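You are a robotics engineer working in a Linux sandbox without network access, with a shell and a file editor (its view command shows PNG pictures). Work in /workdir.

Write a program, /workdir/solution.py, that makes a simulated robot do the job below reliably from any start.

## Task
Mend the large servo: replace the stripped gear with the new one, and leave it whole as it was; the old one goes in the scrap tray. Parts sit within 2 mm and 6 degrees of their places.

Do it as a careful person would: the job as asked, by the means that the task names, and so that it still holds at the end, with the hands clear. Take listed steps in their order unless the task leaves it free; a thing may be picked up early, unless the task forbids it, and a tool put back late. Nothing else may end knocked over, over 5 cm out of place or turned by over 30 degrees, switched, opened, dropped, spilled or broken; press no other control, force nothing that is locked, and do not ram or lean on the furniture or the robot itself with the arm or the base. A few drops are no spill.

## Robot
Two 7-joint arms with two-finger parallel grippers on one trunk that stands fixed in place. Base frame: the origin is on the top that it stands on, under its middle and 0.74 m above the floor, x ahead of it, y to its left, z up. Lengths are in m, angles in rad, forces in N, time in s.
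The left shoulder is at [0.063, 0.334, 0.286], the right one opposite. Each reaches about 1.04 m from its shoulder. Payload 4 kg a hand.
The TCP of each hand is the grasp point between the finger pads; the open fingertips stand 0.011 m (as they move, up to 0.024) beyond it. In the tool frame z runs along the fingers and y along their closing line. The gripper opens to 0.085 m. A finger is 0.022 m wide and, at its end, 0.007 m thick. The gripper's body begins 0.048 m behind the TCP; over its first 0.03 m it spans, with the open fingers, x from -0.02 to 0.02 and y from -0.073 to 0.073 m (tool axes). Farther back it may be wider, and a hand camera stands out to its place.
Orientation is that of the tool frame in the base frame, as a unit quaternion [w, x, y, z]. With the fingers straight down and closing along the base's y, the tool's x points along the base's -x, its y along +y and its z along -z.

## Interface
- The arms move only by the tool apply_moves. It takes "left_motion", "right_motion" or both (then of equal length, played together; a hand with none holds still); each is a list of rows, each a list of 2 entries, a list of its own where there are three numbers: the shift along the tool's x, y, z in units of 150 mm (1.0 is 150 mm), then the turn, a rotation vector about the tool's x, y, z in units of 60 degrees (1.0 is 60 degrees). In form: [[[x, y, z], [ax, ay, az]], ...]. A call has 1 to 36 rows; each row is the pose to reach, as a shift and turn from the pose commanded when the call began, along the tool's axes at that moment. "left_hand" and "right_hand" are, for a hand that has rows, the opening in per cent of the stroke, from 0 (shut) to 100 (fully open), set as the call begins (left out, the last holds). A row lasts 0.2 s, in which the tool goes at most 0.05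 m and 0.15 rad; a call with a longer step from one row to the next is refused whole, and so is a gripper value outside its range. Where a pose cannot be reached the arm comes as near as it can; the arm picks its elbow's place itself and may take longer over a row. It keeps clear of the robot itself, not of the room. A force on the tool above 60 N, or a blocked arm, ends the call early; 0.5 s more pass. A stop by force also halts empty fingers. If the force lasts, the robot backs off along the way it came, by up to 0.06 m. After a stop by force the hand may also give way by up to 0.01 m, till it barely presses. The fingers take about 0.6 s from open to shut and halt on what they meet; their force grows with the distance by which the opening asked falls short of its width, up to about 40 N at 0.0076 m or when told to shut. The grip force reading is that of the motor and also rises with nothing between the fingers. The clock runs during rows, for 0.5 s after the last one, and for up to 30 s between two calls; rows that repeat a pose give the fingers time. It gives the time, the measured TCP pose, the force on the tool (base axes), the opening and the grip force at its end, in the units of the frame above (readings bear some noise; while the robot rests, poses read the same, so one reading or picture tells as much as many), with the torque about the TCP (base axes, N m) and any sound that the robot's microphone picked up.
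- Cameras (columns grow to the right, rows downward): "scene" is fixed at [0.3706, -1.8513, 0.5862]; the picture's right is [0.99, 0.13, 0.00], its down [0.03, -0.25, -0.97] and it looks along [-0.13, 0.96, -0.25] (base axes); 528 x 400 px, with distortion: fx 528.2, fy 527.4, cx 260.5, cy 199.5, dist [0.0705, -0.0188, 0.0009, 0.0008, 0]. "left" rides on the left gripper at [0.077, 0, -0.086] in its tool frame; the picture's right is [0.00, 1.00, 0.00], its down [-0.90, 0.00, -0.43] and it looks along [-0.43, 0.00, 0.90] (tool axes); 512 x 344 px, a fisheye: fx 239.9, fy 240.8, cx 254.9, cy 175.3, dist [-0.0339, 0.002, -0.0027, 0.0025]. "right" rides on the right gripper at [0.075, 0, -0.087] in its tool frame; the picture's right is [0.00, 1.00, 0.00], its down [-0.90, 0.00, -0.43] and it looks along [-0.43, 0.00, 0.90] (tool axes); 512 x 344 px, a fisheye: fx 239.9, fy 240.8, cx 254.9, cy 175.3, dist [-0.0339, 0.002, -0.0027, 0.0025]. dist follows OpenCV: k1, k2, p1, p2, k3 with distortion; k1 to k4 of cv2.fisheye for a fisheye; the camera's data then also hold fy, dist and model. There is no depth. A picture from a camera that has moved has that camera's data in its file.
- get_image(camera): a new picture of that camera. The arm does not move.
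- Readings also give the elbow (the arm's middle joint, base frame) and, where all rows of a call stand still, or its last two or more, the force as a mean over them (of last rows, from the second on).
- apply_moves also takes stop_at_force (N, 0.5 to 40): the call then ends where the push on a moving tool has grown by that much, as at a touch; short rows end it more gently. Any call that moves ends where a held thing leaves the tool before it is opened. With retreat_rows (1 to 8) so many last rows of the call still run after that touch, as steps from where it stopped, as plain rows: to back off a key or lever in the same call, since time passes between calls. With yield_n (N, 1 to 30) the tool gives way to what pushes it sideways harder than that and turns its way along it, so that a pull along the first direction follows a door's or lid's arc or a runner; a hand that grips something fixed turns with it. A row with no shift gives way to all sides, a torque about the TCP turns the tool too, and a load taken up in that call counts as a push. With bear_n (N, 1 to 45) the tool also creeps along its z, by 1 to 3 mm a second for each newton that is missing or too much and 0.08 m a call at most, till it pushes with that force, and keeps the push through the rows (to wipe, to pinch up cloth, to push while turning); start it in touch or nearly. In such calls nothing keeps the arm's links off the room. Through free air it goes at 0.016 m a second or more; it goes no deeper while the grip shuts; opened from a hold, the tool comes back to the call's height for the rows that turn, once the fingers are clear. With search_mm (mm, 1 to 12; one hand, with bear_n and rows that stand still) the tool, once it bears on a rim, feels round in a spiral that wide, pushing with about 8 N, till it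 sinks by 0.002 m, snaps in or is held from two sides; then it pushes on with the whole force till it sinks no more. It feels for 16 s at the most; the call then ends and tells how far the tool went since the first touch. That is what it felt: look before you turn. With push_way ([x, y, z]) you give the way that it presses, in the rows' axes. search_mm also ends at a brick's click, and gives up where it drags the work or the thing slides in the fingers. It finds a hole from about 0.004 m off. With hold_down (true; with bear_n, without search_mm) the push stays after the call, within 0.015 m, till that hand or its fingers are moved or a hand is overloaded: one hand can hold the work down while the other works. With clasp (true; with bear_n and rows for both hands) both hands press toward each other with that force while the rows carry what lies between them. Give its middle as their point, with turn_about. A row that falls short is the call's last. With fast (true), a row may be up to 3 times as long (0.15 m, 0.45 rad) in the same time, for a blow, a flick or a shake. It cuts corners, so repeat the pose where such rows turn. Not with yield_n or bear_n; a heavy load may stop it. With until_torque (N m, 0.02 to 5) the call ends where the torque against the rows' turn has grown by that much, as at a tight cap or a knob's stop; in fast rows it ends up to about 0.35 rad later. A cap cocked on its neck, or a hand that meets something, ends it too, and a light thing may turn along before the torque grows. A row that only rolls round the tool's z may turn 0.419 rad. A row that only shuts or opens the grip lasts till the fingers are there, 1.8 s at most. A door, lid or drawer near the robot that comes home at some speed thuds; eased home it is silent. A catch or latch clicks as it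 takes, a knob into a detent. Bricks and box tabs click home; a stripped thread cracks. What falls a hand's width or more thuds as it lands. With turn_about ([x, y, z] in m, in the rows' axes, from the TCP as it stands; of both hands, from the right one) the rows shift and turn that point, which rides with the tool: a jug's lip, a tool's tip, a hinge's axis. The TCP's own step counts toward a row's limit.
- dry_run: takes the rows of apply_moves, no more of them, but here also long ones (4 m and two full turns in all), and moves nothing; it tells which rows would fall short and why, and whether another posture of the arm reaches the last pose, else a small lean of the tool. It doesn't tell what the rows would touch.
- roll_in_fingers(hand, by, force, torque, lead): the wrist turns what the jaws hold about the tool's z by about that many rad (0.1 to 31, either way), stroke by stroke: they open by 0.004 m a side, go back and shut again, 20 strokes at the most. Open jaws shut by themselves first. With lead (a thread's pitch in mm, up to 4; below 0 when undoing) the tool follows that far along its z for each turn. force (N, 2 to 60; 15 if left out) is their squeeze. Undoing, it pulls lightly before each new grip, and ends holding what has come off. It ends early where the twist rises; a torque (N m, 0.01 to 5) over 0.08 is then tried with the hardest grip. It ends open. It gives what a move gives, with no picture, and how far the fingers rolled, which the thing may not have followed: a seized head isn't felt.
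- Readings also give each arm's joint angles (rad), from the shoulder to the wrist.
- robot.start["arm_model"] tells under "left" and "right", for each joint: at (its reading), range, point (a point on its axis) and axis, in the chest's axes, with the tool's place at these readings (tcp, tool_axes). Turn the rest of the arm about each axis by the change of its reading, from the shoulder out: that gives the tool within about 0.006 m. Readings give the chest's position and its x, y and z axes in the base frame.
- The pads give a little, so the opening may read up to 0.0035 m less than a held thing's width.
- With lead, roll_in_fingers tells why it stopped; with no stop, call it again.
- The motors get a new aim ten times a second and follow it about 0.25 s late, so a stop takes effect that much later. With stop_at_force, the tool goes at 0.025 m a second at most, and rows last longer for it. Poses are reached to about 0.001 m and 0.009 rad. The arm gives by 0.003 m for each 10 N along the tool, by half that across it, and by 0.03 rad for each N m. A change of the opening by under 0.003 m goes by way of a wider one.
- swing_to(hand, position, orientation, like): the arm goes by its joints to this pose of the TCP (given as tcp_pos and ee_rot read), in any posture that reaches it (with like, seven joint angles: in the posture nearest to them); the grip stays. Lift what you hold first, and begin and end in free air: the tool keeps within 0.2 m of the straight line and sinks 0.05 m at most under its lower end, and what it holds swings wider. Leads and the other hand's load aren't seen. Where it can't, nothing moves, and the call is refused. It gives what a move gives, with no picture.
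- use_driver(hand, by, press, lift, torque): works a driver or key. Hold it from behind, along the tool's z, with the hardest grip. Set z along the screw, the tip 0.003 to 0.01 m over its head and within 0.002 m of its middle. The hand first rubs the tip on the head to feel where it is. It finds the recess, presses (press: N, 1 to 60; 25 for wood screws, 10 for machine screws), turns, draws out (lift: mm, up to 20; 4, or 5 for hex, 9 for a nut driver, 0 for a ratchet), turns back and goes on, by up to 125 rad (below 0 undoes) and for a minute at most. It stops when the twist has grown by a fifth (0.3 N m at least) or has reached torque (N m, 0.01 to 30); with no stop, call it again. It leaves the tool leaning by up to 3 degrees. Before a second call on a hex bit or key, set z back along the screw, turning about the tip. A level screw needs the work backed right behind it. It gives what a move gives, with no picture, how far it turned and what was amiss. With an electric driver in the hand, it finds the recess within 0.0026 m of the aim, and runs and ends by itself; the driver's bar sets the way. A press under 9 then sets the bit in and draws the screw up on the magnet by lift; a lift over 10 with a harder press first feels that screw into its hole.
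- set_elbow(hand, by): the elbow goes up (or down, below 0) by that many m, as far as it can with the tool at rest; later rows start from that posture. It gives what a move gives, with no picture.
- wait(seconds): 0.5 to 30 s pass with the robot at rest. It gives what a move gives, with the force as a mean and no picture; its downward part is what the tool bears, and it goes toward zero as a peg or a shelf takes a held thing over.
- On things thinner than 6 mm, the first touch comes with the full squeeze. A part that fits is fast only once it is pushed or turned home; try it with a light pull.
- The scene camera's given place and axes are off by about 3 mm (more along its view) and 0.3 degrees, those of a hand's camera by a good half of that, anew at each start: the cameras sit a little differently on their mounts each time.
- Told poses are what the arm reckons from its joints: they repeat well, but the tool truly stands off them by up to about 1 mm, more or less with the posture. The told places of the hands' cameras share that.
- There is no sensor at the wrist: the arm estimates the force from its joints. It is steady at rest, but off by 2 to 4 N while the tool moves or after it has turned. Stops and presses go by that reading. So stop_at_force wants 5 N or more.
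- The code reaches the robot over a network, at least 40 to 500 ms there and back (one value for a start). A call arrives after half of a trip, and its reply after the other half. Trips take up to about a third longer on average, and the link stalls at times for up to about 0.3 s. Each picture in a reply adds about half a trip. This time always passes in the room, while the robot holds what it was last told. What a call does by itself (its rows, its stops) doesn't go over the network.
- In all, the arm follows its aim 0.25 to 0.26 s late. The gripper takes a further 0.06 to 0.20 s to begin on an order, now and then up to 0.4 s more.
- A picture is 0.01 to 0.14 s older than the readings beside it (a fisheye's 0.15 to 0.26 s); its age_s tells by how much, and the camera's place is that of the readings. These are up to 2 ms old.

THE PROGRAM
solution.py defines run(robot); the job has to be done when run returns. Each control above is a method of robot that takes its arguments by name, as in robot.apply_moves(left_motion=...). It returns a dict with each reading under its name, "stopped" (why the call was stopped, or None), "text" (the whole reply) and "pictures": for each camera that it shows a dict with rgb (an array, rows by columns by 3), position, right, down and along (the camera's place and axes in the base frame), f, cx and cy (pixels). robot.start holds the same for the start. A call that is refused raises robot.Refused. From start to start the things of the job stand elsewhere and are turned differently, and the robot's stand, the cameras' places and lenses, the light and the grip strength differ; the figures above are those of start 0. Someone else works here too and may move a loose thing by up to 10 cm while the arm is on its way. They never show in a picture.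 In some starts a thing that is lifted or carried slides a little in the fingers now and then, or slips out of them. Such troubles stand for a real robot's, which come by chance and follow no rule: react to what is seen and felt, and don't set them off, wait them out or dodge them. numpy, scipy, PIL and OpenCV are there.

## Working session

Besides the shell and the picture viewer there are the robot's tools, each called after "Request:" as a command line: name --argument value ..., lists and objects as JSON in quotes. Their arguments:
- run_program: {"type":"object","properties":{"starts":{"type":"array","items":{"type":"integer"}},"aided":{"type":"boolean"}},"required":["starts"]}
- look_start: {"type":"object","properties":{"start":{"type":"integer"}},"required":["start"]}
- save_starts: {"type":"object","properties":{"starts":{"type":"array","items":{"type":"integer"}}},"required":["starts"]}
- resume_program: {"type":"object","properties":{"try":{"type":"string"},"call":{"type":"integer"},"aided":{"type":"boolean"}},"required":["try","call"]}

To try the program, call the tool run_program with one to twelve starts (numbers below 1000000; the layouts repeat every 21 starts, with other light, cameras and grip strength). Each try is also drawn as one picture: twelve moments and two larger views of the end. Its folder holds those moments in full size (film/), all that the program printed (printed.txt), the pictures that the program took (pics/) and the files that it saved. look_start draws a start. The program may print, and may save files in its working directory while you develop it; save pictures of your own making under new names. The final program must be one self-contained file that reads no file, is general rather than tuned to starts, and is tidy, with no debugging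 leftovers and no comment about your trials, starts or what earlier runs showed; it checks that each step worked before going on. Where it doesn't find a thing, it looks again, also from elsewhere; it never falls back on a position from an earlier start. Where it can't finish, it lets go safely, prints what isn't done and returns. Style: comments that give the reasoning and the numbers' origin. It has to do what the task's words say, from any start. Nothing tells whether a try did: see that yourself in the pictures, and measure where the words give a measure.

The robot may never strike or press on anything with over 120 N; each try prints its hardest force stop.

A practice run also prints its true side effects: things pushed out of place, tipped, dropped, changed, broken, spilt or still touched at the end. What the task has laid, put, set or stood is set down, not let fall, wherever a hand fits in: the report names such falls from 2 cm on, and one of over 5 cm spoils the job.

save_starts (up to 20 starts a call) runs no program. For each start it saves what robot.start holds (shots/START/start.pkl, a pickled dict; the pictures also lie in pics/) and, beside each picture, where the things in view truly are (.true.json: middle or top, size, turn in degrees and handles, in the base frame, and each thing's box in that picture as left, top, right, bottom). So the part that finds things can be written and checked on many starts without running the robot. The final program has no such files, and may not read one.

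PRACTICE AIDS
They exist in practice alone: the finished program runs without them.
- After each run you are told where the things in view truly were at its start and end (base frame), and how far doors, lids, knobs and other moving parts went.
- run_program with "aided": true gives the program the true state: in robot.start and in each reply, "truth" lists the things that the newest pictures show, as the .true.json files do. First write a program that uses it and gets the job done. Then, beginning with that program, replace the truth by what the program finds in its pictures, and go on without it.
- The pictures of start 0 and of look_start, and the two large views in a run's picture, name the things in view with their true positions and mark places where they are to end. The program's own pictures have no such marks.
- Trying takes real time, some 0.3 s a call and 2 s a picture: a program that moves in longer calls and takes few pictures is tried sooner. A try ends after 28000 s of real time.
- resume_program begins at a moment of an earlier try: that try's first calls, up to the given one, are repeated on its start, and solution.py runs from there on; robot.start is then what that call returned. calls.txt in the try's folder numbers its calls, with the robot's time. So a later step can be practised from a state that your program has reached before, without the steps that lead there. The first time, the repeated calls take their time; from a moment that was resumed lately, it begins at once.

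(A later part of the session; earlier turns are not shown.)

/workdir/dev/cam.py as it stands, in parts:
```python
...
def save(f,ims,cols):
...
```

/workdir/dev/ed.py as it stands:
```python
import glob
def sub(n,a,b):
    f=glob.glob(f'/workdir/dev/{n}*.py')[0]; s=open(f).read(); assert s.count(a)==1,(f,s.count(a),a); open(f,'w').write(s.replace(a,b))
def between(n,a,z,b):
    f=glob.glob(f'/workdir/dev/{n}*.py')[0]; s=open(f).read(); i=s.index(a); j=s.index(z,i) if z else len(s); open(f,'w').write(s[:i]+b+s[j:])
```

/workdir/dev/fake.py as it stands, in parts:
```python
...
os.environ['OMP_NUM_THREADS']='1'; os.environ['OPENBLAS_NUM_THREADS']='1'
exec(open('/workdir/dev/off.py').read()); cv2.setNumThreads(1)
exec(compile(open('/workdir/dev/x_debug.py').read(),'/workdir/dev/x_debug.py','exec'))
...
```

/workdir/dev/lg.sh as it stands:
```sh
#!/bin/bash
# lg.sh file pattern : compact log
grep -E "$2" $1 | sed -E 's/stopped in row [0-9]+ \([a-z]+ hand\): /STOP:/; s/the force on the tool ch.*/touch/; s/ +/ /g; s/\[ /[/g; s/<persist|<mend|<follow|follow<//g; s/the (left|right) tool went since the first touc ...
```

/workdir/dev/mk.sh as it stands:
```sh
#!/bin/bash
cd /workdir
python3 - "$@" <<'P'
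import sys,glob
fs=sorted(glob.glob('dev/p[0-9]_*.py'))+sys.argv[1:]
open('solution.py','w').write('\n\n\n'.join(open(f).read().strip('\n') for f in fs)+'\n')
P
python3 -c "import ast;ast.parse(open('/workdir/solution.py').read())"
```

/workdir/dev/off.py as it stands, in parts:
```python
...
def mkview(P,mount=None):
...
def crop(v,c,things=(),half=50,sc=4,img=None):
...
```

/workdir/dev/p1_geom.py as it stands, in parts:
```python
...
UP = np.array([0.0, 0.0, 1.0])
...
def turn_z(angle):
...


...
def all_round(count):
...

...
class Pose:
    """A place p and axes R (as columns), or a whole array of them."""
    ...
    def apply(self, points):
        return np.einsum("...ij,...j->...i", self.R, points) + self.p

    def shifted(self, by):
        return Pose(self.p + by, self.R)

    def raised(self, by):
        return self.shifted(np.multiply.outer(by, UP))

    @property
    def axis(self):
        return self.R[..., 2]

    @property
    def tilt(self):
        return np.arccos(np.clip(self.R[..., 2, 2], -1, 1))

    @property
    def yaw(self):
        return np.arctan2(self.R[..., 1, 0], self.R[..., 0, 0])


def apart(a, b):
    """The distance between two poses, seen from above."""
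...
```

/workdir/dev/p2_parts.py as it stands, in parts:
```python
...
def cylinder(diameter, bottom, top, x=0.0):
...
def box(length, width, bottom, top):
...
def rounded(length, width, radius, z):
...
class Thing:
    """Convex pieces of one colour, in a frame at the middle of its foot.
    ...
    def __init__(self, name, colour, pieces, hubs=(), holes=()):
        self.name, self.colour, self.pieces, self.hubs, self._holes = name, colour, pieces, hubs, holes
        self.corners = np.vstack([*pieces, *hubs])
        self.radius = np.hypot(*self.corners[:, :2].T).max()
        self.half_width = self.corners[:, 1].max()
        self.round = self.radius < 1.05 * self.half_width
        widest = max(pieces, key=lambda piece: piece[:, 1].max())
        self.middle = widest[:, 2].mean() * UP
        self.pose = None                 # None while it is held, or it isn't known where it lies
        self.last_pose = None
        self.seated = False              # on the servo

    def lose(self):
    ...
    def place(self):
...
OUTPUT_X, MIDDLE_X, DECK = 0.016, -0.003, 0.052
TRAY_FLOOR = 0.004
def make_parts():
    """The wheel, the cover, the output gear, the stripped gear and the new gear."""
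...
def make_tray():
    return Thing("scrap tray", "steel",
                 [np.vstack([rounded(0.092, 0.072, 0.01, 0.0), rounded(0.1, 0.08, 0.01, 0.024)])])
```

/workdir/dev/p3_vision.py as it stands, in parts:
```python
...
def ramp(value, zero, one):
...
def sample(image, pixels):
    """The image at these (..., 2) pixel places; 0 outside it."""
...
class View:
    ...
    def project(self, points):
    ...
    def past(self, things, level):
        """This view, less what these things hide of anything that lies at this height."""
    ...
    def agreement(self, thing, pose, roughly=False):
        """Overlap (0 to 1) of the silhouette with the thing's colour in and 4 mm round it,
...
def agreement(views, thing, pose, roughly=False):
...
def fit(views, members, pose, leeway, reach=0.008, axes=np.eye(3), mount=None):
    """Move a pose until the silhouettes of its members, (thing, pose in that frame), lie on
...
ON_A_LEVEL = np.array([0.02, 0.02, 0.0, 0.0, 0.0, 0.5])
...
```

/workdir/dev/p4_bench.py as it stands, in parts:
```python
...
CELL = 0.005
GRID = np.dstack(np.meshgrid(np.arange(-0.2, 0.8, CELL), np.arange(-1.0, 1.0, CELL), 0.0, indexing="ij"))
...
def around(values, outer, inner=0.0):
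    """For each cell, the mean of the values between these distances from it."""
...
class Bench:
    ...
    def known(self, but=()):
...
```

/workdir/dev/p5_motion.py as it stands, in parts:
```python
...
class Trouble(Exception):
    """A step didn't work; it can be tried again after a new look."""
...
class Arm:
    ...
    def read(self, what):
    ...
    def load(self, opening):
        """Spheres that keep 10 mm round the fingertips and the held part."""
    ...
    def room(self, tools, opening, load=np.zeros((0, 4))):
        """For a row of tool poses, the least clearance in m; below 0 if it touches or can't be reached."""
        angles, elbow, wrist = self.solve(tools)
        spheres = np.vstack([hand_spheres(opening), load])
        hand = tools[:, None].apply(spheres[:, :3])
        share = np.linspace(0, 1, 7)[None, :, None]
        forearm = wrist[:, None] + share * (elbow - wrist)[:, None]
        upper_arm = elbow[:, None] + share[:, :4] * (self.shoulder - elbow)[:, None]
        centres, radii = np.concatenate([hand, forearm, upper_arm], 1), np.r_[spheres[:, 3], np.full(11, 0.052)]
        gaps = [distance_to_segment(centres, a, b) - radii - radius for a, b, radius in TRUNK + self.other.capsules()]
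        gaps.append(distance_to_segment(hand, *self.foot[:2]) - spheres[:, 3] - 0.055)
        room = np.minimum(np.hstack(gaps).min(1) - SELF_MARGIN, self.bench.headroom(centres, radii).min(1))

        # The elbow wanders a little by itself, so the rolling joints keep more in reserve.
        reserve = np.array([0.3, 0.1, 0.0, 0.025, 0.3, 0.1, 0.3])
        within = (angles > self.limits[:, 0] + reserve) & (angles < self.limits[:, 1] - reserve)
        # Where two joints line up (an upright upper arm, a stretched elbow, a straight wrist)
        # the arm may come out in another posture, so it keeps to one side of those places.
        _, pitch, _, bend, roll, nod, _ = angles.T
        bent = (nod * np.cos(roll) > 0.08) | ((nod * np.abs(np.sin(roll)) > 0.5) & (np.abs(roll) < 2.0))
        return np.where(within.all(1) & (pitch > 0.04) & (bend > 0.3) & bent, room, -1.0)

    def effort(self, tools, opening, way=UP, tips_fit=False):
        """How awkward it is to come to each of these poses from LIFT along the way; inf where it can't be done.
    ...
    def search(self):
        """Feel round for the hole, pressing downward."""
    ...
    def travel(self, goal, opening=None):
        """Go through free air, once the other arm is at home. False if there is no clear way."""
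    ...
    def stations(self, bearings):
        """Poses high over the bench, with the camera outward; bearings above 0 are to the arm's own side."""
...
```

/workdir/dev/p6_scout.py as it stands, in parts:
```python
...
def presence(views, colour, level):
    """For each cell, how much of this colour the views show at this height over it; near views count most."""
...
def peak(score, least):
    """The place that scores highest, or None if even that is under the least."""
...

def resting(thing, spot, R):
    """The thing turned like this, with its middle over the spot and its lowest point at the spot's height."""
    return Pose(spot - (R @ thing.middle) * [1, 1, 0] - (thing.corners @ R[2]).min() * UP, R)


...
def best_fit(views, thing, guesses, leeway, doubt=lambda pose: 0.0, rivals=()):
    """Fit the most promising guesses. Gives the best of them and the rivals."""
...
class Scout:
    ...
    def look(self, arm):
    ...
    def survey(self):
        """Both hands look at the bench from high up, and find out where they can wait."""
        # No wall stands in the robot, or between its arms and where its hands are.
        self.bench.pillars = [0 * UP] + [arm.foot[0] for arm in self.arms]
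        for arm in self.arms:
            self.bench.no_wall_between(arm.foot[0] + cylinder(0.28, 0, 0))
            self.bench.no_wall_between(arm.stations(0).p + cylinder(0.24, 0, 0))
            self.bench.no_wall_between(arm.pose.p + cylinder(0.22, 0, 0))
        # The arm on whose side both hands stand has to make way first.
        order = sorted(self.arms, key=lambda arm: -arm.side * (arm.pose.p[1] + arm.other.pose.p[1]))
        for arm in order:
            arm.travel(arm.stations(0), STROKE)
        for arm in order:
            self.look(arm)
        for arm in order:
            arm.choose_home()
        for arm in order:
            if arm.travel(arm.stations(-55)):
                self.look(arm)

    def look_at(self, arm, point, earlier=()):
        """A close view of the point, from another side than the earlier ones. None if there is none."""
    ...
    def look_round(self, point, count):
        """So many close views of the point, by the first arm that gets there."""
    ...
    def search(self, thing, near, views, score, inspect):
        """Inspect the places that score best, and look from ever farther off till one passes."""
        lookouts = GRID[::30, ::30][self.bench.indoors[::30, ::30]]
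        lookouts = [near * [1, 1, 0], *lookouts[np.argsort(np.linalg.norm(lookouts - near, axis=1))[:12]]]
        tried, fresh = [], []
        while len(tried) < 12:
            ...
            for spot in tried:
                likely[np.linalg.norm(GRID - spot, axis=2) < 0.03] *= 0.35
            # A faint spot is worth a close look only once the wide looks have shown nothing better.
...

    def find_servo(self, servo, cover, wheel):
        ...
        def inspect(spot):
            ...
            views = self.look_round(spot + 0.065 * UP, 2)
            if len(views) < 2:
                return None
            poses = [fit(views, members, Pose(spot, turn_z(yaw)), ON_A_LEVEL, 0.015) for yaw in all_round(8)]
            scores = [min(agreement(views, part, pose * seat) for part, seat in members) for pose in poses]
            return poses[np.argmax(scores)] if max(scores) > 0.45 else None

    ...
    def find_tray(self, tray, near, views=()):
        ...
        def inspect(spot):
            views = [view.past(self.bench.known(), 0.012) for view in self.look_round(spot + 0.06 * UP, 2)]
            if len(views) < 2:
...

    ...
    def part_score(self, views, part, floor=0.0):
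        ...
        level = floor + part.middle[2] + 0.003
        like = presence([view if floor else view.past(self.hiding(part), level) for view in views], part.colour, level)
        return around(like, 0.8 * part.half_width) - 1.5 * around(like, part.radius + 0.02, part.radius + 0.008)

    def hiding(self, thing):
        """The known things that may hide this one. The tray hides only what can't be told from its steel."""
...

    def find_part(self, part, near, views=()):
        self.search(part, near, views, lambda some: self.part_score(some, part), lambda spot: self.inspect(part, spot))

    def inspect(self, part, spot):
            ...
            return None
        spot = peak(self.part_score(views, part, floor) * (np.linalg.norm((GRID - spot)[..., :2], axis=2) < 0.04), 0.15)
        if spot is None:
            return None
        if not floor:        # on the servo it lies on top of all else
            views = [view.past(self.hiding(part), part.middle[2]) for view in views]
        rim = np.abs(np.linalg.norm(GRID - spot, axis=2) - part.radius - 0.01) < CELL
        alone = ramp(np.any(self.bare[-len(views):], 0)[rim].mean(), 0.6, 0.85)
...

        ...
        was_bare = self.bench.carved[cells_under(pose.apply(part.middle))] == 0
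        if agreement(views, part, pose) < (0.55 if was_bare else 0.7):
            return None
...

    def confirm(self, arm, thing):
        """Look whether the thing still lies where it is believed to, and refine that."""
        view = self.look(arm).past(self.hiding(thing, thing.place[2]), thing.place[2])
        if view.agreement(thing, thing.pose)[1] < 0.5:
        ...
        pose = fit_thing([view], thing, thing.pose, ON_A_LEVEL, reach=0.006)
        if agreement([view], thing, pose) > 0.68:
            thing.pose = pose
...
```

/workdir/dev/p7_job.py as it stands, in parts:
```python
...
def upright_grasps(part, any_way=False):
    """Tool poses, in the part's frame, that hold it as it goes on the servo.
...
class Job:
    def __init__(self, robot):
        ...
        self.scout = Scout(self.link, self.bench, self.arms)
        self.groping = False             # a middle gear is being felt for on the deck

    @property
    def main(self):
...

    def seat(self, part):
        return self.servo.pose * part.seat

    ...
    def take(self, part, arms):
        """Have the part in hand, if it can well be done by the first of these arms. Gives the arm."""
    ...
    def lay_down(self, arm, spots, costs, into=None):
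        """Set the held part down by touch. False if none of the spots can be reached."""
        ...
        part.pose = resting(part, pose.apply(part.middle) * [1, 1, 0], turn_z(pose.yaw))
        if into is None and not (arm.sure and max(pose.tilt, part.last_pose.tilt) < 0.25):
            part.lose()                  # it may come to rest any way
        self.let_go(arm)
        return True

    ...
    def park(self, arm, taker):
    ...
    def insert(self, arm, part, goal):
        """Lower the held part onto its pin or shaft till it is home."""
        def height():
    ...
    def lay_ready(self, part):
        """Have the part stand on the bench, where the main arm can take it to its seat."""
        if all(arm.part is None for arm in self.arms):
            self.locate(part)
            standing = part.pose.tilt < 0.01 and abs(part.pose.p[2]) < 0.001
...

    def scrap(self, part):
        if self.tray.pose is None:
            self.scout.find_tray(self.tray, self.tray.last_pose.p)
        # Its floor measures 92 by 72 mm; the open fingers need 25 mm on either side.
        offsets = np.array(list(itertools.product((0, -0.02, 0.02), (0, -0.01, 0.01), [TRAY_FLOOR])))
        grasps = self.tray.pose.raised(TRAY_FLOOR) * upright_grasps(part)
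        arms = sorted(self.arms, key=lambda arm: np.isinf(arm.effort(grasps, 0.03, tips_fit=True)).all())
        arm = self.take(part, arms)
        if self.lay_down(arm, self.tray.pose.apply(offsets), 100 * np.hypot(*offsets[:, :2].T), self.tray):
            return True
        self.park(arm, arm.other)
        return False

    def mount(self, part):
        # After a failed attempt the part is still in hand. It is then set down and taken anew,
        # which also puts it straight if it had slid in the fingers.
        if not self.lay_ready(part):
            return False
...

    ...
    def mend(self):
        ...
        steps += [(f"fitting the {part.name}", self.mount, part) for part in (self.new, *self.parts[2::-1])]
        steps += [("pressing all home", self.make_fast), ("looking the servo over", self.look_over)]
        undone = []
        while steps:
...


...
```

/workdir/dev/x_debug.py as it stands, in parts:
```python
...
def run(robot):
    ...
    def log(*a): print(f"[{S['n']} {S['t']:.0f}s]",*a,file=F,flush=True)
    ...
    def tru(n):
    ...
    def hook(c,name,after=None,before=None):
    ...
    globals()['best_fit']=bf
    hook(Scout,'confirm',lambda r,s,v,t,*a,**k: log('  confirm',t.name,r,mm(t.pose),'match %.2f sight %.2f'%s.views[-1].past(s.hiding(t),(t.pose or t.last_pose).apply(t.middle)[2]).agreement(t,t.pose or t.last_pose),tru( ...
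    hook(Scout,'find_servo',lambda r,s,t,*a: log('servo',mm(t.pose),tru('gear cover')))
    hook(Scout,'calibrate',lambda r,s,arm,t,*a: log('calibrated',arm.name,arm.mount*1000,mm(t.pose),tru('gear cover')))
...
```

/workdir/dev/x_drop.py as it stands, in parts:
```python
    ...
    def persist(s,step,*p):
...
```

```bash
cd /workdir && cat > /tmp/e.py <<'EOF'
import sys; sys.path.insert(0,'/workdir/dev')
from ed import *
sub('p6','presence([view if floor else view.past(self.hiding(part), level) for view in views], part.colour, level)','presence(self.unhidden(views, part, level), part.colour, level)')
between('p6','    def hiding(self','    def find_part','''    def unhidden(self, views, thing, level):
        """The views, less what the other things hide of this one at this height. On the servo it
        lies on top of them all, and the tray hides only what can't be told from its steel."""
        others = [other for other in self.bench.known(but=[thing])
                  if level < DECK and (thing.colour == "plain" or other.colour != "steel")]
        return [view.past(others, level) for view in views]

''')
sub('p6','''        if not floor:        # on the servo it lies on top of all else
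            views = [view.past(self.hiding(part), part.middle[2]) for view in views]
''','''        views = self.unhidden(views, part, floor + part.middle[2])
''')
sub('p6','view = self.look(arm).past(self.hiding(thing, thing.place[2]), thing.place[2])','view, = self.unhidden([self.look(arm)], thing, thing.place[2])')
sub('p6','views = [view.past(self.bench.known(), 0.012) for view in self.look_round(spot + 0.06 * UP, 2)]','views = self.unhidden(self.look_round(spot + 0.06 * UP, 2), tray, 0.012)')
sub('x_debug','s.views[-1].past(s.hiding(t),(t.pose or t.last_pose).apply(t.middle)[2])','s.unhidden(s.views[-1:],t,(t.pose or t.last_pose).apply(t.middle)[2])[0]')
sub('p2','''        self.corners = np.vstack([*pieces, *hubs])
''','''        self.corners = np.vstack([*pieces, *hubs])
        self.solids = pieces             # what a hand has to keep out of
''')
sub('p2','''    return Thing("scrap tray", "steel",
                 [np.vstack([rounded(0.092, 0.072, 0.01, 0.0), rounded(0.1, 0.08, 0.01, 0.024)])])''','''    tray = Thing("scrap tray", "steel",
                 [np.vstack([rounded(0.092, 0.072, 0.01, 0.0), rounded(0.1, 0.08, 0.01, 0.024)])])
    tray.solids = [box(0.1, 0.08, 0, TRAY_FLOOR - 0.002)]
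    for side in (-1, 1):
        tray.solids += [box(0.006, 0.08, 0, 0.024) + [side * 0.047, 0, 0],
                        box(0.1, 0.006, 0, 0.024) + [0, side * 0.037, 0]]
    return tray''')
EOF
python3 /tmp/e.py; time python3 dev/fake.py slip $(seq 21 62)
```

```text
21(0) OK 375s cpu 30 pics 46 carries 11 slip output gear 90 the output gear slipped out of the fingers. Done 
22(1) OK 352s cpu 26 pics 41 carries 10 slip output gear 113 the output gear slipped out of the fingers. Done 
23(2) OK 666s cpu 201 pics 114 carries 8 slip stripped gear 90 the stripped gear slipped out of the fingers. the stripped gear is no longer where it was. the stripped gear is no longer where it was. Not done: pu
24(3) OK 331s cpu 24 pics 38 carries 11 slip new gear 90 the new gear slipped out of the fingers. Done 
25(4) OK 308s cpu 20 pics 36 carries 9 slip output gear 90 the output gear slipped out of the fingers. Done 
26(5) OK 289s cpu 13 pics 27 carries 8 Done 
27(6) OK 363s cpu 25 pics 38 carries 11 slip gear cover 90 the gear cover slipped out of the fingers. Done 
28(7) OK 287s cpu 14 pics 31 carries 9 slip stripped gear 90 the stripped gear slipped out of the fingers. Done 
29(8) OK 401s cpu 44 pics 65 carries 8 slip stripped gear 90 the stripped gear slipped out of the fingers. Not done: putting the stripped gear in the tray (the stripped gear is nowhere to be seen). 
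30(9) OK 326s cpu 23 pics 40 carries 10 slip drive wheel 90 the drive wheel slipped out of the fingers. Done 
31(10) OK 299s cpu 17 pics 35 carries 9 slip gear cover 90 the gear cover slipped out of the fingers. Done 
32(11) OK 394s cpu 29 pics 46 carries 12 slip gear cover 90 the gear cover slipped out of the fingers. Done 
33(12) OK 395s cpu 29 pics 47 carries 12 slip drive wheel 90 the drive wheel slipped out of the fingers. Done 
34(13) OK 293s cpu 17 pics 35 carries 9 slip drive wheel 49 the drive wheel slipped out of the fingers. Done 
35(14) OK 295s cpu 14 pics 32 carries 9 slip stripped gear 90 the stripped gear slipped out of the fingers. Done 
36(15) OK 295s cpu 11 pics 28 carries 8 Done 
37(16) OK 278s cpu 12 pics 26 carries 8 Done 
38(17) OK 372s cpu 28 pics 43 carries 12 slip gear cover 90 the gear cover slipped out of the fingers. Done 
39(18) OK 401s cpu 26 pics 48 carries 13 slip drive wheel 180 the drive wheel slipped out of the fingers. Done 
40(19) OK 415s cpu 35 pics 52 carries 13 slip gear cover 177 the gear cover slipped out of the fingers. Done 
41(20) OK 257s cpu 9 pics 26 carries 8 Done 
42(0) OK 380s cpu 22 pics 44 carries 11 slip output gear 45 the output gear slipped out of the fingers. Done 
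43(1) OK 313s cpu 16 pics 38 carries 10 slip drive wheel 49 the drive wheel slipped out of the fingers. Done 
44(2) FAIL 112s cpu 8 pics 23 carries 0 Not done: finding the servo (the servo is nowhere to be seen). Not done: measuring the servo's place. Not done: finding the tray and the new gear. Not done: taking off th || : finding the servo (the servo is nowhere to be seen).
45(3) OK 361s cpu 21 pics 42 carries 12 slip new gear 125 the new gear slipped out of the fingers. Done 
46(4) OK 322s cpu 18 pics 36 carries 10 slip gear cover 90 the gear cover slipped out of the fingers. Done 
47(5) OK 351s cpu 19 pics 36 carries 10 slip drive wheel 49 the drive wheel slipped out of the fingers. Done 
48(6) OK 334s cpu 18 pics 38 carries 10 slip output gear 45 the output gear slipped out of the fingers. Done 
49(7) OK 327s cpu 17 pics 36 carries 10 slip new gear 90 the new gear slipped out of the fingers. Done 
50(8) OK 311s cpu 21 pics 36 carries 10 slip gear cover 90 the gear cover slipped out of the fingers. Done 
51(9) OK 385s cpu 21 pics 67 carries 8 slip stripped gear 125 the stripped gear slipped out of the fingers. Not done: putting the stripped gear in the tray (the stripped gear is nowhere to be seen). 
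52(10) OK 251s cpu 10 pics 27 carries 8 Done 
53(11) OK 495s cpu 39 pics 61 carries 15 slip output gear 180 the output gear slipped out of the fingers. Done 
54(12) OK 281s cpu 16 pics 33 carries 9 Done 
55(13) OK 305s cpu 20 pics 37 carries 10 slip new gear 90 the new gear slipped out of the fingers. Done 
56(14) OK 253s cpu 12 pics 27 carries 8 Done 
57(15) OK 404s cpu 32 pics 47 carries 12 slip new gear 90 the new gear slipped out of the fingers. Done 
58(16) OK 289s cpu 13 pics 27 carries 8 Done 
59(17) OK 327s cpu 20 pics 38 carries 11 slip drive wheel 90 the drive wheel slipped out of the fingers. Done 
60(18) OK 347s cpu 25 pics 42 carries 11 slip output gear 113 the output gear slipped out of the fingers. Done 
61(19) OK 317s cpu 21 pics 36 carries 10 slip drive wheel 49 the drive wheel slipped out of the fingers. Done 
62(20) OK 334s cpu 24 pics 40 carries 10 slip gear cover 90 the gear cover slipped out of the fingers. Done 
real	9m5.205s
user	17m27.145s
sys	0m12.380s
```

```bash
cd /workdir && dev/lg.sh /tmp/fake/44/log.txt '.' 130 | head -50; dev/lg.sh /tmp/fake/23/log.txt 'SLIP|best_fit|confirm str' 170 | head -30
```

```text
[0] STEP find_servo cpu 0
[1] l travel<survey<find_servo 14 [343.9 514.8 320. ] yaw 82.5 tilt 180.0 err [0. 0. 0.] F [0. 0. 0.] w 85.0 elb 0 q 0.08 0.00 0.0
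[2] l travel<survey<find_servo 13 [419.9 330. 320. ] yaw -0.0 tilt 180.0 err [-0. 0. 0.] F [0. 0. 0.] w 85.0 elb 0 q 0.13 0.00 0.0
[3] r travel<survey<find_servo 14 [448.2 -161.4 320. ] yaw 82.5 tilt 180.0 err [0. 0. 0.] F [0. 0. 0.] w 85.0 elb 0 q 0.28 0.00 -0
[4] r travel<survey<find_servo 13 [419.9 -330. 320. ] yaw -0.0 tilt 180.0 err [-0. 0. 0.] F [0. 0. 0.] w 85.0 elb 0 q 0.13 0.00 -0
[5] look 0 left
[6] look 1 right
[7] r travel<go_home<travel 14 [153.1 -677.7 320. ] yaw -75.0 tilt 180.0 err [-0. 0. 0.] F [0. 0. 0.] w 85.0 elb 0 q 0.13 0.00 -0.
[8] l travel<survey<find_servo 11 [266.4 35.1 320. ] yaw -55.0 tilt 180.0 err [-0. 0. 0.] F [0. 0. 0.] w 85.0 elb 0 q 0.13 0.00 0.
[9] look 2 left
[10] l travel<go_home<travel 14 [366.3 519. 320. ] yaw 31.7 tilt 180.0 err [-0. 0. 0.] F [0. 0. 0.] w 85.0 elb 0 q 0.13 0.00 0.00 
[11] l travel<go_home<travel 9 [153.1 677.7 320. ] yaw 75.0 tilt 180.0 err [-0. 0. 0.] F [0. 0. 0.] w 85.0 elb 0 q 0.13 0.00 0.00 
[12] r travel<survey<find_servo 14 [412.5 -257.2 320. ] yaw 11.7 tilt 180.0 err [0. 0. 0.] F [0. 0. 0.] w 85.0 elb 0 q 0.13 0.00 -
[13] r travel<survey<find_servo 9 [266.4 -35.1 320. ] yaw 55.0 tilt 180.0 err [0. 0. 0.] F [0. 0. 0.] w 85.0 elb 0 q 0.13 0.00 -0.
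[14] look 3 right
[15] r travel<go_home<travel 14 [366.3 -519. 320. ] yaw -31.7 tilt 180.0 err [0. 0. 0.] F [0. 0. 0.] w 85.0 elb 0 q 0.13 0.00 -0.0
[16] r travel<go_home<travel 9 [153.1 -677.7 320. ] yaw -75.0 tilt 180.0 err [-0. 0. 0.] F [0. 0. 0.] w 85.0 elb 0 q 0.13 0.00 -0.
[17] l travel<look_at<look_round 14 [325.5 390.1 283.1] yaw 123.4 tilt 145.6 err [-0. 0. 0.] F [0. 0. 0.] w 85.0 elb 0 q 0.22 0.00
[18] l travel<look_at<look_round 9 [196.7 411.4 172.3] yaw 120.0 tilt 145.6 err [0. 0. 0.] F [0. 0. 0.] w 85.0 elb 0 q 0.18 0.00 0
[19] look 4 left
[20] l travel<look_at<look_round 7 [269.5 285.4 278.7] yaw 120.0 tilt 145.6 err [0. 0. 0.] F [0. 0. 0.] w 85.0 elb 0 q 0.21 0.00 0
[21] look 5 left
[22] l travel<look_at<look_round 21 [200. 0. 155.] yaw -0.0 tilt 180.0 err [0. 0. 0.] F [0. 0. 0.] w 85.0 elb 0 q 0.32 0.00 0.00 0
[23] look 6 left
[24] l travel<look_at<look_round 4 [250. 50. 155.] yaw -0.0 tilt 180.0 err [0. 0. 0.] F [0. 0. 0.] w 85.0 elb 0 q 0.29 0.00 -0.00 
[25] look 7 left
[26] l travel<look_at<look_round 14 [206. 375. 147.4] yaw -0.0 tilt 165.7 err [0. 0. 0.] F [0. 0. 0.] w 85.0 elb 0 q 0.11 0.00 0.0
[27] look 8 left
[28] l travel<look_at<look_round 14 [257.3 387.2 150. ] yaw 96.8 tilt 174.1 err [0. 0. 0.] F [0. 0. 0.] w 85.0 elb 0 q 0.10 0.00 0
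[29] l travel<look_at<look_round 14 [245. 445. 150.] yaw 180.0 tilt 180.0 err [0. 0. 0.] F [0. 0. 0.] w 85.0 elb 0 q 0.05 0.00 -0.
[30] look 9 left
[31] l travel<look_at<look_round 7 [223.6 405.4 132.5] yaw 150.0 tilt 165.7 err [0. 0. 0.] F [0. 0. 0.] w 85.0 elb 0 q 0.17 0.00 0
[32] look 10 left
[33] l travel<look_at<look_round 18 [208.2 394.9 147.4] yaw 30.0 tilt 165.7 err [0. 0. 0.] F [0. 0. 0.] w 85.0 elb 0 q 0.13 0.00 -
[34] look 11 left
[35] l travel<look_at<look_round 20 [250. -100. 155.] yaw -60.0 tilt 180.0 err [-0. 0. 0.] F [0. 0. 0.] w 85.0 elb 0 q 0.54 0.00 -
[36] look 12 left
[37] l travel<look_at<look_round 9 [100. 50. 155.] yaw -90.0 tilt 180.0 err [-0. 0. 0.] F [0. 0. 0.] w 85.0 elb 0 q 0.18 0.00 -0.0
[38] look 13 left
[39] l travel<look_at<look_round 6 [100. -100. 155.] yaw -90.0 tilt 180.0 err [-0. 0. 0.] F [0. 0. 0.] w 85.0 elb 0 q 0.46 0.00 -0
[40] look 14 left
[41] l travel<look_at<look_round 11 [348. 80. 155.] yaw -30.0 tilt 180.0 err [-0. 0. 0.] F [0. 0. 0.] w 85.0 elb 0 q 0.37 0.00 -0.
[42] look 15 left
[43] l travel<look_at<look_round 6 [250. 200. 155.] yaw -30.0 tilt 180.0 err [-0. 0. 0.] F [0. 0. 0.] w 85.0 elb 0 q 0.07 0.00 -0.
[44] look 16 left
[45] l travel<look_at<look_round 10 [370. -48. 155.] yaw -60.0 tilt 180.0 err [-0. 0. 0.] F [0. 0. 0.] w 85.0 elb 0 q 0.57 0.00 -0
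[46] look 17 left
[47] l travel<look_at<look_round 12 [100. 179. 152.4] yaw -90.0 tilt 165.7 err [-0. 0. 0.] F [0. 0. 0.] w 85.0 elb 0 q 0.10 0.00 0
[48] look 18 left
[49] l travel<look_at<look_round 14 [250. -250. 155.] yaw -90.0 tilt 180.0 err [-0. 0. 0.] F [0. 0. 0.] w 85.0 elb 0 q 0.84 0.00 -
[56] best_fit scrap tray [93. 597.7 0. ] yaw 62.1 tilt 0.0 match 0.97 TRUE [.093, .598, 0.0] z yaw 62 tilt 0
[62] best_fit new gear [266. 554. 0.6] yaw -45.0 tilt 0.5 match 1.01 TRUE [.266, .554, 0.0] z yaw 180 tilt 0
[103] !! SLIP stripped gear [93. 597.6 16.1] 9.00000000004732
[113] best_fit stripped gear [-11.9 632.8 2.5] yaw -89.0 tilt 3.9 match 0.48 TRUE [.093, .598, .016] z yaw 125 tilt 90
[121] best_fit stripped gear [-35. 792.6 2.5] yaw 96.1 tilt 22.0 match 0.52 TRUE [.093, .598, .016] z yaw 125 tilt 90
[129] best_fit stripped gear [-17.8 804.2 13.4] yaw 171.5 tilt 78.1 match 0.56 TRUE [.093, .598, .016] z yaw 125 tilt 90
[132] confirm stripped gear False None match 0.55 sight 1.00 TRUE [.093, .598, .016] z yaw 125 tilt 90
[141] best_fit stripped gear [-13.5 633.5 1.2] yaw -45.0 tilt 18.5 match 0.50 TRUE [.093, .598, .016] z yaw 125 tilt 90
[154] best_fit stripped gear [-27.1 792.9 10.8] yaw 6.2 tilt 106.0 match 0.55 TRUE [.093, .598, .016] z yaw 125 tilt 90
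[184] best_fit stripped gear [-56.8 219.1 11.7] yaw 89.9 tilt 75.7 match 0.56 TRUE [.093, .598, .016] z yaw 125 tilt 90
[186] confirm stripped gear False None match 0.55 sight 1.00 TRUE [.093, .598, .016] z yaw 125 tilt 90
[202] best_fit stripped gear [-55.9 234.3 0.2] yaw 134.3 tilt 10.8 match 0.54 TRUE [.093, .598, .016] z yaw 125 tilt 90
[211] best_fit stripped gear [115. 555. 0.] yaw 0.0 tilt 0.0 match 0.01 TRUE [.093, .598, .016] z yaw 125 tilt 90
[257] best_fit stripped gear [140. 600. 0.] yaw 0.0 tilt 0.0 match 0.00 TRUE [.093, .598, .016] z yaw 125 tilt 90
[283] best_fit stripped gear [-60.6 -21.8 12.5] yaw -153.7 tilt 74.2 match 0.13 TRUE [.093, .598, .016] z yaw 125 tilt 90
```

```bash
cd /workdir && cat > /tmp/m.py <<'EOF'
import sys,re
exec(open('/workdir/dev/off.py').read())
ims=[]
for f in sorted(glob.glob('/workdir/runs/01[1-8]*/views.pkl')):
    V=load(f); best=None
    for i,P in enumerate(V):
        T={t['name']:t for t in P.get('truth') or []}; g=T.get('stripped gear')
        if g and g['centre'][2]<.03 and 'scrap tray' in P['poses'] and np.linalg.norm((P['poses']['scrap tray'][0]-g['centre'])[:2])<.05:
            d=np.linalg.norm(P['position']-np.array(g['centre']))
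            if not best or d<best[0]: best=(d,P,g['centre'])
    if best and best[0]<.33: ims.append(crop(mkview(best[1]),best[2],half=60,sc=1.5))
ims=ims[:14]; ims+=[0*ims[0]]*(-len(ims)%7)
save('/tmp/v.png',ims,7)
EOF
python3 /tmp/m.py
```

```text
(no output)
```

View /tmp/v.png

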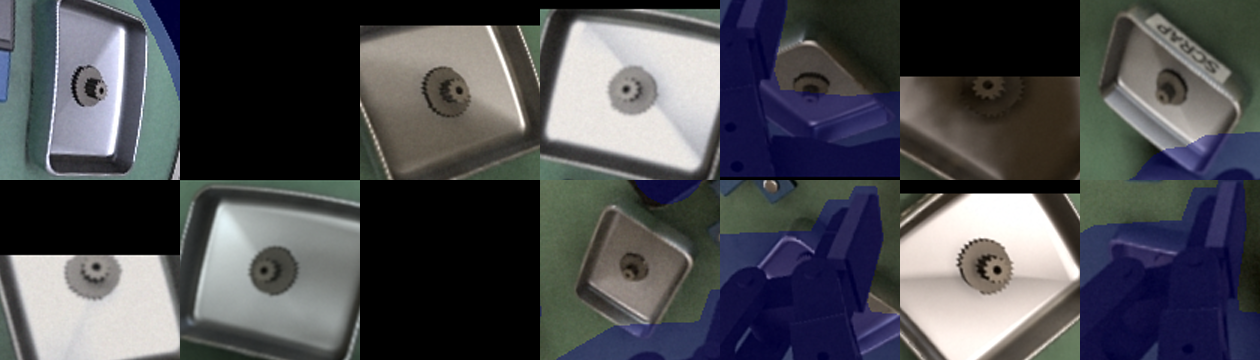

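```bash
cd /workdir && python3 dev/vv.py /tmp/fake/44 0,2,4,5,8,9,10,11 - .62
```

```text
(no output)
```

View /tmp/v.png

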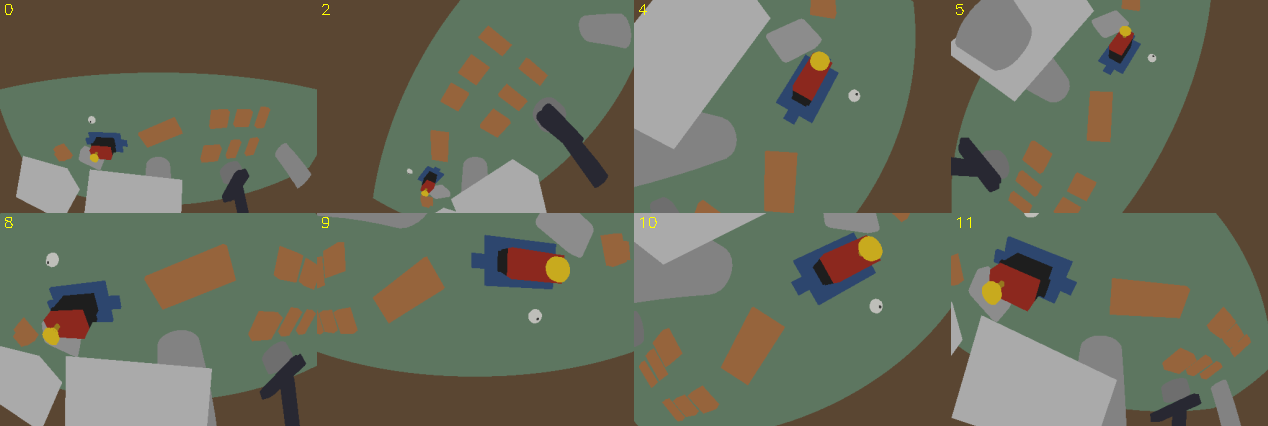

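```bash
cd /workdir && cat > /tmp/m.py <<'EOF'
import sys,re
exec(open('/workdir/dev/off.py').read())
V=load('/tmp/fake/44/views.pkl'); wheel,cover=make_parts()[:2]; wheel.seated=cover.seated=True
members = [(cover, cover.seat), (wheel, wheel.seat)]
t=[t for t in V[0]['truth'] if t['name']=='gear cover'][0]; print(t); T=Pose(t['centre'][:2]+[0],turn_z(np.radians(t['yaw'])))
def score(views):
    red = around(presence(views, "red", 0.065), 0.025)
    return 4 * red * ramp(around(presence(views, "blue", 0.005), 0.06), 0.02, 0.12)
for a,b in (([0,1,2,3],[4,5]),([8,9],[10,11])):
    views=[mkview(V[i]) for i in b]
    for spot in (peak(score([mkview(V[i]) for i in a]),.1),peak(score(views),.1)):
        poses = [fit(views, members, Pose(spot, turn_z(yaw)), ON_A_LEVEL, 0.015) for yaw in all_round(8)]
        print(spot*1000,np.array([min(agreement(views, part, pose * seat) for part, seat in members) for pose in poses+[T]]))
EOF
python3 /tmp/m.py
```

```text
{'name': 'gear cover', 'centre': [0.173, 0.52, 0.049], 'foot_top_z': '', 'yaw': 90, 'tilt': 0}
[165. 480.   0.] [0.03 0.   0.13 0.12 0.   0.   0.   0.   0.64]
[175. 500.   0.] [0.04 0.12 0.74 0.05 0.   0.   0.   0.   0.64]
[175. 505.   0.] [0.   0.5  0.76 0.1  0.03 0.   0.01 0.   0.71]
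[175. 505.   0.] [0.   0.5  0.76 0.1  0.03 0.   0.01 0.   0.71]
```

```bash
cd /workdir && cat > /tmp/e.py <<'EOF'
import sys; sys.path.insert(0,'/workdir/dev')
from ed import *
sub('p6','''def resting(thing''','''def within(radius, spot):
    """The cells this near to the spot."""
    return np.linalg.norm((GRID - spot)[..., :2], axis=2) < radius


def resting(thing''')
sub('p6','likely[np.linalg.norm(GRID - spot, axis=2) < 0.03] *= 0.35','likely[within(0.03, spot)] *= 0.35')
sub('p6','(np.linalg.norm((GRID - spot)[..., :2], axis=2) < 0.04), 0.15)','within(0.04, spot), 0.15)')
sub('p6','rim = np.abs(np.linalg.norm(GRID - spot, axis=2) - part.radius - 0.01) < CELL','rim = within(part.radius + 0.015, spot) & ~within(part.radius + 0.005, spot)')
sub('p6','''            if len(views) < 2:
                return None
            poses = [fit(views, members, Pose(spot, turn_z(yaw)), ON_A_LEVEL, 0.015) for yaw in all_round(8)]
''','''            if len(views) < 2 or (spot := peak(score(views) * within(0.08, spot), 0.15)) is None:
                return None
            # The wheel hides one end of the cover, so the reddest spot lies up to 20 mm toward the other.
            guesses = [Pose(spot, turn_z(yaw)) * Pose([x, 0, 0]) for yaw in all_round(8) for x in (0, 0.015)]
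            poses = [fit(views, members, guess, ON_A_LEVEL, 0.015) for guess in guesses]
''')
sub('p6','''            if len(views) < 2:
                return None
            pose = best_fit(views, tray''','''            if len(views) < 2 or (spot := peak(score(views) * within(0.05, spot), 0.15)) is None:
                return None
            pose = best_fit(views, tray''')
sub('p6','''            if arm.travel(arm.stations(-55)):
                self.look(arm)
''','''            if arm.travel(arm.stations(-55)):
                self.look(arm.other)     # which is at home now
                self.look(arm)
''')
sub('p6','(0.55 if was_bare else 0.7)','(0.6 if was_bare else 0.7)')
sub('p6','if agreement([view], thing, pose) > 0.68:','if agreement([view], thing, pose) > (0.68 if pose.tilt < 0.01 else 0.55):     # toppled, it shades itself')
sub('p5','''        within = (angles >''','''        in_range = (angles >''')
sub('p5','within.all(1)','in_range.all(1)')
EOF
python3 /tmp/e.py; grep -n "within" dev/p*.py | grep -v '#\|"""'
cat > /tmp/m.py <<'EOF'
import sys,re
exec(open('/workdir/dev/off.py').read())
R=[]
floor=np.dstack(np.meshgrid(np.arange(-.036,.0361,.001),np.arange(-.026,.0261,.001),.008))
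for f in sorted(glob.glob('/workdir/runs/01[1-9]*/views.pkl')):
    V=load(f); full=False; L=open(f.replace('views.pkl','log.txt')).read()
    m=re.search(r'STEP mount new.*?  look (\d+)',L,re.S); first=int(m[1]) if m else 999
    for i,P in enumerate(V):
        if 'scrap tray' not in P['poses'] or P['part']: continue
        T=Pose(*P['poses']['scrap tray']); s=P['position']-T.p; d=np.linalg.norm(s)
        if d>.33 or s[2]/d<.8: continue
        v=mkview(P); px=v.project(T.apply(floor))
        if sample(v.seen,px).min()<.99: continue
        b=np.log(sample(v.bright,px)+.1); g=ndimage.gaussian_filter
        hxx,hyy,hxy=(g(b,1.5,order=o,mode='nearest') for o in ((2,0),(0,2),(1,1)))
        R.append((i>=first,g(np.abs(b-g(b,2.5)),4).max(),g(np.sqrt(np.abs(hxx*hyy-hxy**2)),4).max(),f[14:26],i,round(d,2),round(s[2]/d,2)))
for k in (1,2):
  for full in (0,1):
    X=sorted([r for r in R if r[0]==full],key=lambda r:r[k],reverse=not full); print(k,full,len(X),[(round(float(r[k]),4),)+tuple(map(str,r[3:])) for r in X[:4]])
EOF
python3 /tmp/m.py
```

```text
dev/p3_vision.py:229:    for within in np.geomspace(reach, 0.0012, 7):
dev/p3_vision.py:233:            clues = [(view.edges(thing, pose * offset, within), 1.0, 1.0)]
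dev/p3_vision.py:234:            clues += [(view.dot(thing, hole, pose * offset, within), 10 * weight, 0.0)
dev/p3_vision.py:242:                weights.append(weight * clear / (1 + (out / (0.4 + 0.3 * within * np.linalg.norm(moves, axis=1))) ** 2))
dev/p5_motion.py:188:        tips_fit: the fingertips' room is known otherwise (the models are too coarse within the servo or the tray).
dev/p6_scout.py:21:def within(radius, spot):
dev/p6_scout.py:124:                likely[within(0.03, spot)] *= 0.35
dev/p6_scout.py:149:            if len(views) < 2 or (spot := peak(score(views) * within(0.08, spot), 0.15)) is None:
dev/p6_scout.py:177:            if len(views) < 2 or (spot := peak(score(views) * within(0.05, spot), 0.15)) is None:
dev/p6_scout.py:206:        spot = peak(self.part_score(views, part, floor) * within(0.04, spot), 0.15)
dev/p6_scout.py:210:        rim = within(part.radius + 0.015, spot) & ~within(part.radius + 0.005, spot)
dev/p7_job.py:24:    To be pressed home it is held within 20 degrees of its axis. Only to get it out of a tight
dev/p7_job.py:265:        def home(within):
dev/p7_job.py:266:            return self.link.snaps > snaps if part.snaps else height() < within
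1 0 77 [(0.0799, '019_start161', '51', '0.25', '0.92'), (0.0698, '019_start155', '32', '0.18', '1.0'), (0.0602, '019_start149', '19', '0.27', '0.91'), (0.0559, '019_start148', '55', '0.24', '0.99')]
1 1 33 [(0.0943, '015_start126', '47', '0.29', '0.86'), (0.1149, '015_start126', '42', '0.27', '0.91'), (0.1249, '015_start126', '32', '0.27', '0.91'), (0.125, '015_start126', '57', '0.27', '0.91')]
2 0 77 [(0.0101, '019_start155', '32', '0.18', '1.0'), (0.0098, '019_start161', '51', '0.25', '0.92'), (0.0073, '019_start148', '55', '0.24', '0.99'), (0.0071, '019_start149', '19', '0.27', '0.91')]
2 1 33 [(0.018, '015_start126', '47', '0.29', '0.86'), (0.0198, '015_start126', '42', '0.27', '0.91'), (0.0215, '015_start126', '57', '0.27', '0.91'), (0.0227, '015_start126', '55', '0.26', '0.9')]
```

```bash
cd /workdir && cat > /tmp/m.py <<'EOF'
import sys,re
exec(open('/workdir/dev/off.py').read())
R={'new gear':[], 'stripped gear':[]}
for f in sorted(glob.glob('/workdir/runs/01[1-9]*/views.pkl')):
    V=load(f); G={}
    for i,P in enumerate(V):
        if P['part']: continue
        for t in P.get('truth') or []:
            if t['name'] in R and t['centre'][2]<.03 and np.linalg.norm(P['position']-t['centre'])<.26:
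                v=mkview(P); px=v.project(cylinder(.012,-.002,.002)+t['centre'])
                if sample(v.seen,px).min()>.99: G.setdefault(t['name'],[]).append(np.percentile(sample(v.bright,px),75))
    for k in G: R[k].append(np.percentile(G[k],[0,50,100]))
for k in R: print(k); print(np.sort(np.array(R[k]),0).T)
EOF
python3 /tmp/m.py
```

```text
new gear
[[0.45 0.73 0.73 0.78 0.8  0.83 0.83 0.84 0.86 0.86 0.87 0.95 1.   1.08 1.1  1.12 1.15 1.16 1.2  1.22 1.23 1.24 1.27 1.29 1.34 1.4  1.4  1.41 1.44 1.49 1.57 1.69 1.75]
 [1.06 1.1  1.23 1.28 1.28 1.3  1.32 1.32 1.33 1.35 1.42 1.6  1.62 1.66 1.67 1.69 1.71 1.72 1.73 1.78 1.78 1.82 1.82 1.86 1.87 1.91 1.95 1.95 1.96 1.98 1.98 1.99 2.16]
 [1.31 1.42 1.5  1.63 1.7  1.75 1.82 1.84 1.85 1.93 1.95 1.96 2.01 2.02 2.06 2.09 2.11 2.13 2.15 2.17 2.19 2.19 2.23 2.23 2.24 2.25 2.25 2.26 2.38 2.38 2.42 2.47 2.52]]
stripped gear
[[0.35 0.42 0.56 0.64 0.72 0.78 0.79 0.83 0.88 0.91 1.07 1.08]
 [0.61 0.64 0.67 0.76 0.78 0.78 0.83 0.84 0.88 1.06 1.07 1.11]
 [0.7  0.78 0.82 0.83 0.88 0.89 0.89 0.98 1.07 1.58 1.64 1.68]]
```

```bash
cd /workdir && cat > /tmp/e.py <<'EOF'
import sys,re; sys.path.insert(0,'/workdir/dev')
from ed import *
s=open('dev/p6_scout.py').read(); s=re.sub(r'within\((?=[a-z0-9.+ ]+, spot\))','cells_within(',s); open('dev/p6_scout.py','w').write(s)
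open('dev/p6_scout.py','a').write('''
    def sees_gear_in(self, tray):
        """A grey gear has the colour of the steel, but its teeth stand out from the smooth floor."""
        views = self.unhidden(self.look_round(tray.pose.p + 0.04 * UP, 2), tray, 0.012)
        if not views or agreement(views, tray, tray.pose) < 0.6:
            tray.lose()
            raise Trouble(f"the {tray.name} is no longer where it was")
        floor = tray.pose.apply(0.001 * np.dstack(np.meshgrid(np.arange(-36, 37), np.arange(-26, 27), 8)))
        for view in views:
            pixels = view.project(floor)
            shade = np.log(sample(view.bright, pixels) + 0.1)
            # Spots and corners curve both ways, a streak of light only one way.
            xx, yy, xy = (ndimage.gaussian_filter(shade, 1.5, order, mode="nearest") for order in ((2, 0), (0, 2), (1, 1)))
            spots = np.sqrt(np.abs(xx * yy - xy ** 2)) * ndimage.minimum_filter(sample(view.seen, pixels), 11)
            if ndimage.gaussian_filter(spots, 4).max() > 0.0135:     # empty: up to 0.010; with a gear: from 0.018
                return True
        return False
''')
between('p7','    def scrap(self','    def mount(self','''    def scrap(self, part):
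        if self.tray.pose is None:
            self.scout.find_tray(self.tray, self.tray.last_pose.p)
        if part.pose is None and not self.holding:
            self.over_tray |= apart(part.last_pose, self.tray.pose) < 0.08
            if self.over_tray and self.scout.sees_gear_in(self.tray):
                return True
        # Its floor measures 92 by 72 mm; the open fingers need 25 mm on either side.
        offsets = np.array(list(itertools.product((0, -0.02, 0.02), (0, -0.01, 0.01), [TRAY_FLOOR])))
        grasps = self.tray.pose.raised(TRAY_FLOOR) * upright_grasps(part)
        arms = sorted(self.arms, key=lambda arm: np.isinf(arm.effort(grasps, 0.03, tips_fit=True)).all())
        arm = self.take(part, arms)
        if not self.lay_down(arm, self.tray.pose.apply(offsets), 100 * np.hypot(*offsets[:, :2].T), self.tray):
            self.park(arm, arm.other)
        return False

''')
sub('p7','''        if into is None and not (arm.sure and max(pose.tilt, part.last_pose.tilt) < 0.25):
            part.lose()                  # it may come to rest any way
''','''        if into is not None or not arm.sure or max(pose.tilt, part.last_pose.tilt) > 0.25:
            part.lose()                  # only a look will tell how it has come to rest
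''')
sub('p7','''        if all(arm.part is None for arm in self.arms):
            self.locate''','''        if not self.holding:
            self.locate''')
sub('p7','''    def seat(self, part):''','''    @property
    def holding(self):
        return any(arm.part is not None for arm in self.arms)

    def seat(self, part):''')
sub('p7','''felt for on the deck
''','''felt for on the deck
        self.over_tray = False           # the stripped gear has left the fingers over the tray
''')
sub('p7','''        steps += [("pressing all home", self.make_fast), ("looking the servo over", self.look_over)]
''','''        steps += [("pressing all home", self.make_fast), ("looking the servo over", self.look_over),
                  ("seeing the stripped gear in the tray", self.scrap, self.stripped)]
''')
sub('p6','''    def sees_gear_in(self, tray):''','''    def sees_gear_in(self, tray):''')
sub('x_debug',"    hook(Scout,'find_servo'","    hook(Scout,'sees_gear_in',lambda r,s,t: log('  in_tray',r,tru('stripped gear')))\n    hook(Scout,'find_servo'")
EOF
python3 /tmp/e.py;  time python3 dev/fake.py slip 23 29 44 51 65 86 63 64 | cut -c1-150
```

```text
23(2) OK 265s cpu 15 pics 33 carries 8 slip stripped gear 90 the stripped gear slipped out of the fingers. Done 
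29(8) OK 417s cpu 37 pics 70 carries 8 slip stripped gear 90 the stripped gear slipped out of the fingers. Not done: putting the stripped gear in the 
44(2) OK 318s cpu 23 pics 43 carries 9 slip drive wheel 90 the drive wheel slipped out of the fingers. Done 
51(9) OK 245s cpu 16 pics 31 carries 8 slip stripped gear 125 the stripped gear slipped out of the fingers. Done 
65(2) OK 374s cpu 29 pics 49 carries 11 slip drive wheel 90 the drive wheel slipped out of the fingers. Done 
86(2) OK 285s cpu 16 pics 38 carries 8 slip drive wheel 0 the drive wheel slipped out of the fingers. Done 
63(0) OK 387s cpu 27 pics 47 carries 10 slip output gear 45 the output gear slipped out of the fingers. Done 
64(1) OK 428s cpu 37 pics 58 carries 13 slip new gear 90 the new gear slipped out of the fingers. Done 
real	1m47.285s
user	3m16.406s
sys	0m3.102s
```

```bash
cd /workdir && dev/lg.sh /tmp/fake/29/log.txt 'SLIP|best_fit|confirm str|in_tray' 170 | head -12; dev/lg.sh /tmp/fake/29/log.txt 'SLIP|look|in_tray' 100 | grep -A3 SLIP
```

```text
[29] best_fit scrap tray [110. -124. -0.] yaw 115.0 tilt 0.0 match 0.98 TRUE [0.11, -.124, 0.0] z yaw -65 tilt 0
[35] best_fit new gear [203.9 71. 0.2] yaw 0.1 tilt 0.3 match 1.00 TRUE [.204, .071, 0.0] z yaw 180 tilt 0
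[76] !! SLIP stripped gear [115.7 -85.4 16.1] 89.99999999994358
[82] in_tray False TRUE [.116, -.085, .016] z yaw 157 tilt 90
[96] best_fit stripped gear [346.3 -137.9 14.8] yaw -116.7 tilt 122.8 match 0.55 TRUE [.116, -.085, .016] z yaw 157 tilt 90
[111] best_fit stripped gear [334.7 -244.1 0.4] yaw -45.2 tilt 4.4 match 0.48 TRUE [.116, -.085, .016] z yaw 157 tilt 90
[140] best_fit stripped gear [353.7 -143.1 0.9] yaw 36.3 tilt 11.1 match 0.52 TRUE [.116, -.085, .016] z yaw 157 tilt 90
[228] in_tray True TRUE [.116, -.085, .016] z yaw 157 tilt 90
[76] !! SLIP stripped gear [115.7 -85.4 16.1] 89.99999999994358
[79] r travel<look_at<look_round 8 [110. -124. 125.] yaw 30.0 tilt 180.0 err [-0. 0. 0.] F [0. 0. 0.
[80] look 18 right
[81] r travel<look_at<look_round 14 [110. -124. 125.] yaw 120.0 tilt 180.0 err [-0. 0. 0.] F [0. 0. 
```

```bash
cd /workdir && cat > /tmp/e.py <<'EOF'
import sys,re; sys.path.insert(0,'/workdir/dev')
from ed import *
between('p7','''        steps += [("putting the stripped gear in the tray"''','''        undone += [what for''','''        scrapping = ("putting the stripped gear in the tray", self.scrap, self.stripped)
        steps += [scrapping]
        steps += [(f"fitting the {part.name}", self.mount, part) for part in (self.new, *self.parts[2::-1])]
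        # At the end the tray is looked into once more, and the old gear fetched if it isn't there.
        steps += [("pressing all home", self.make_fast), ("looking the servo over", self.look_over), scrapping]
        undone = []
        while steps and not undone:
            what, step, *parts = steps.pop(0)
            try:
                self.persist(step, *parts)
            except Trouble as trouble:
                # An old gear that is off its pin but lost is no reason to leave the servo open.
                if not (steps and step == self.scrap and isinstance(trouble, Missing)):
                    undone.append(f"{what} ({trouble})")
''')
EOF
python3 /tmp/e.py; python3 dev/fake.py move 21 22 24 25 26 27 | cut -c1-150; dev/mk.sh dev/x_debug.py dev/x_drop.py
```

```text
21(0) OK 323s cpu 18 pics 38 carries 9 Done 
22(1) OK 269s cpu 15 pics 33 carries 8 Done 
24(3) OK 276s cpu 19 pics 34 carries 9 the right arm finds no way out. the right arm finds no way out. the right arm finds no way out. the right arm f
25(4) OK 287s cpu 16 pics 38 carries 8 the drive wheel is no longer where it was. Done 
26(5) OK 301s cpu 14 pics 33 carries 8 Done 
27(6) OK 284s cpu 14 pics 33 carries 8 Done 
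```

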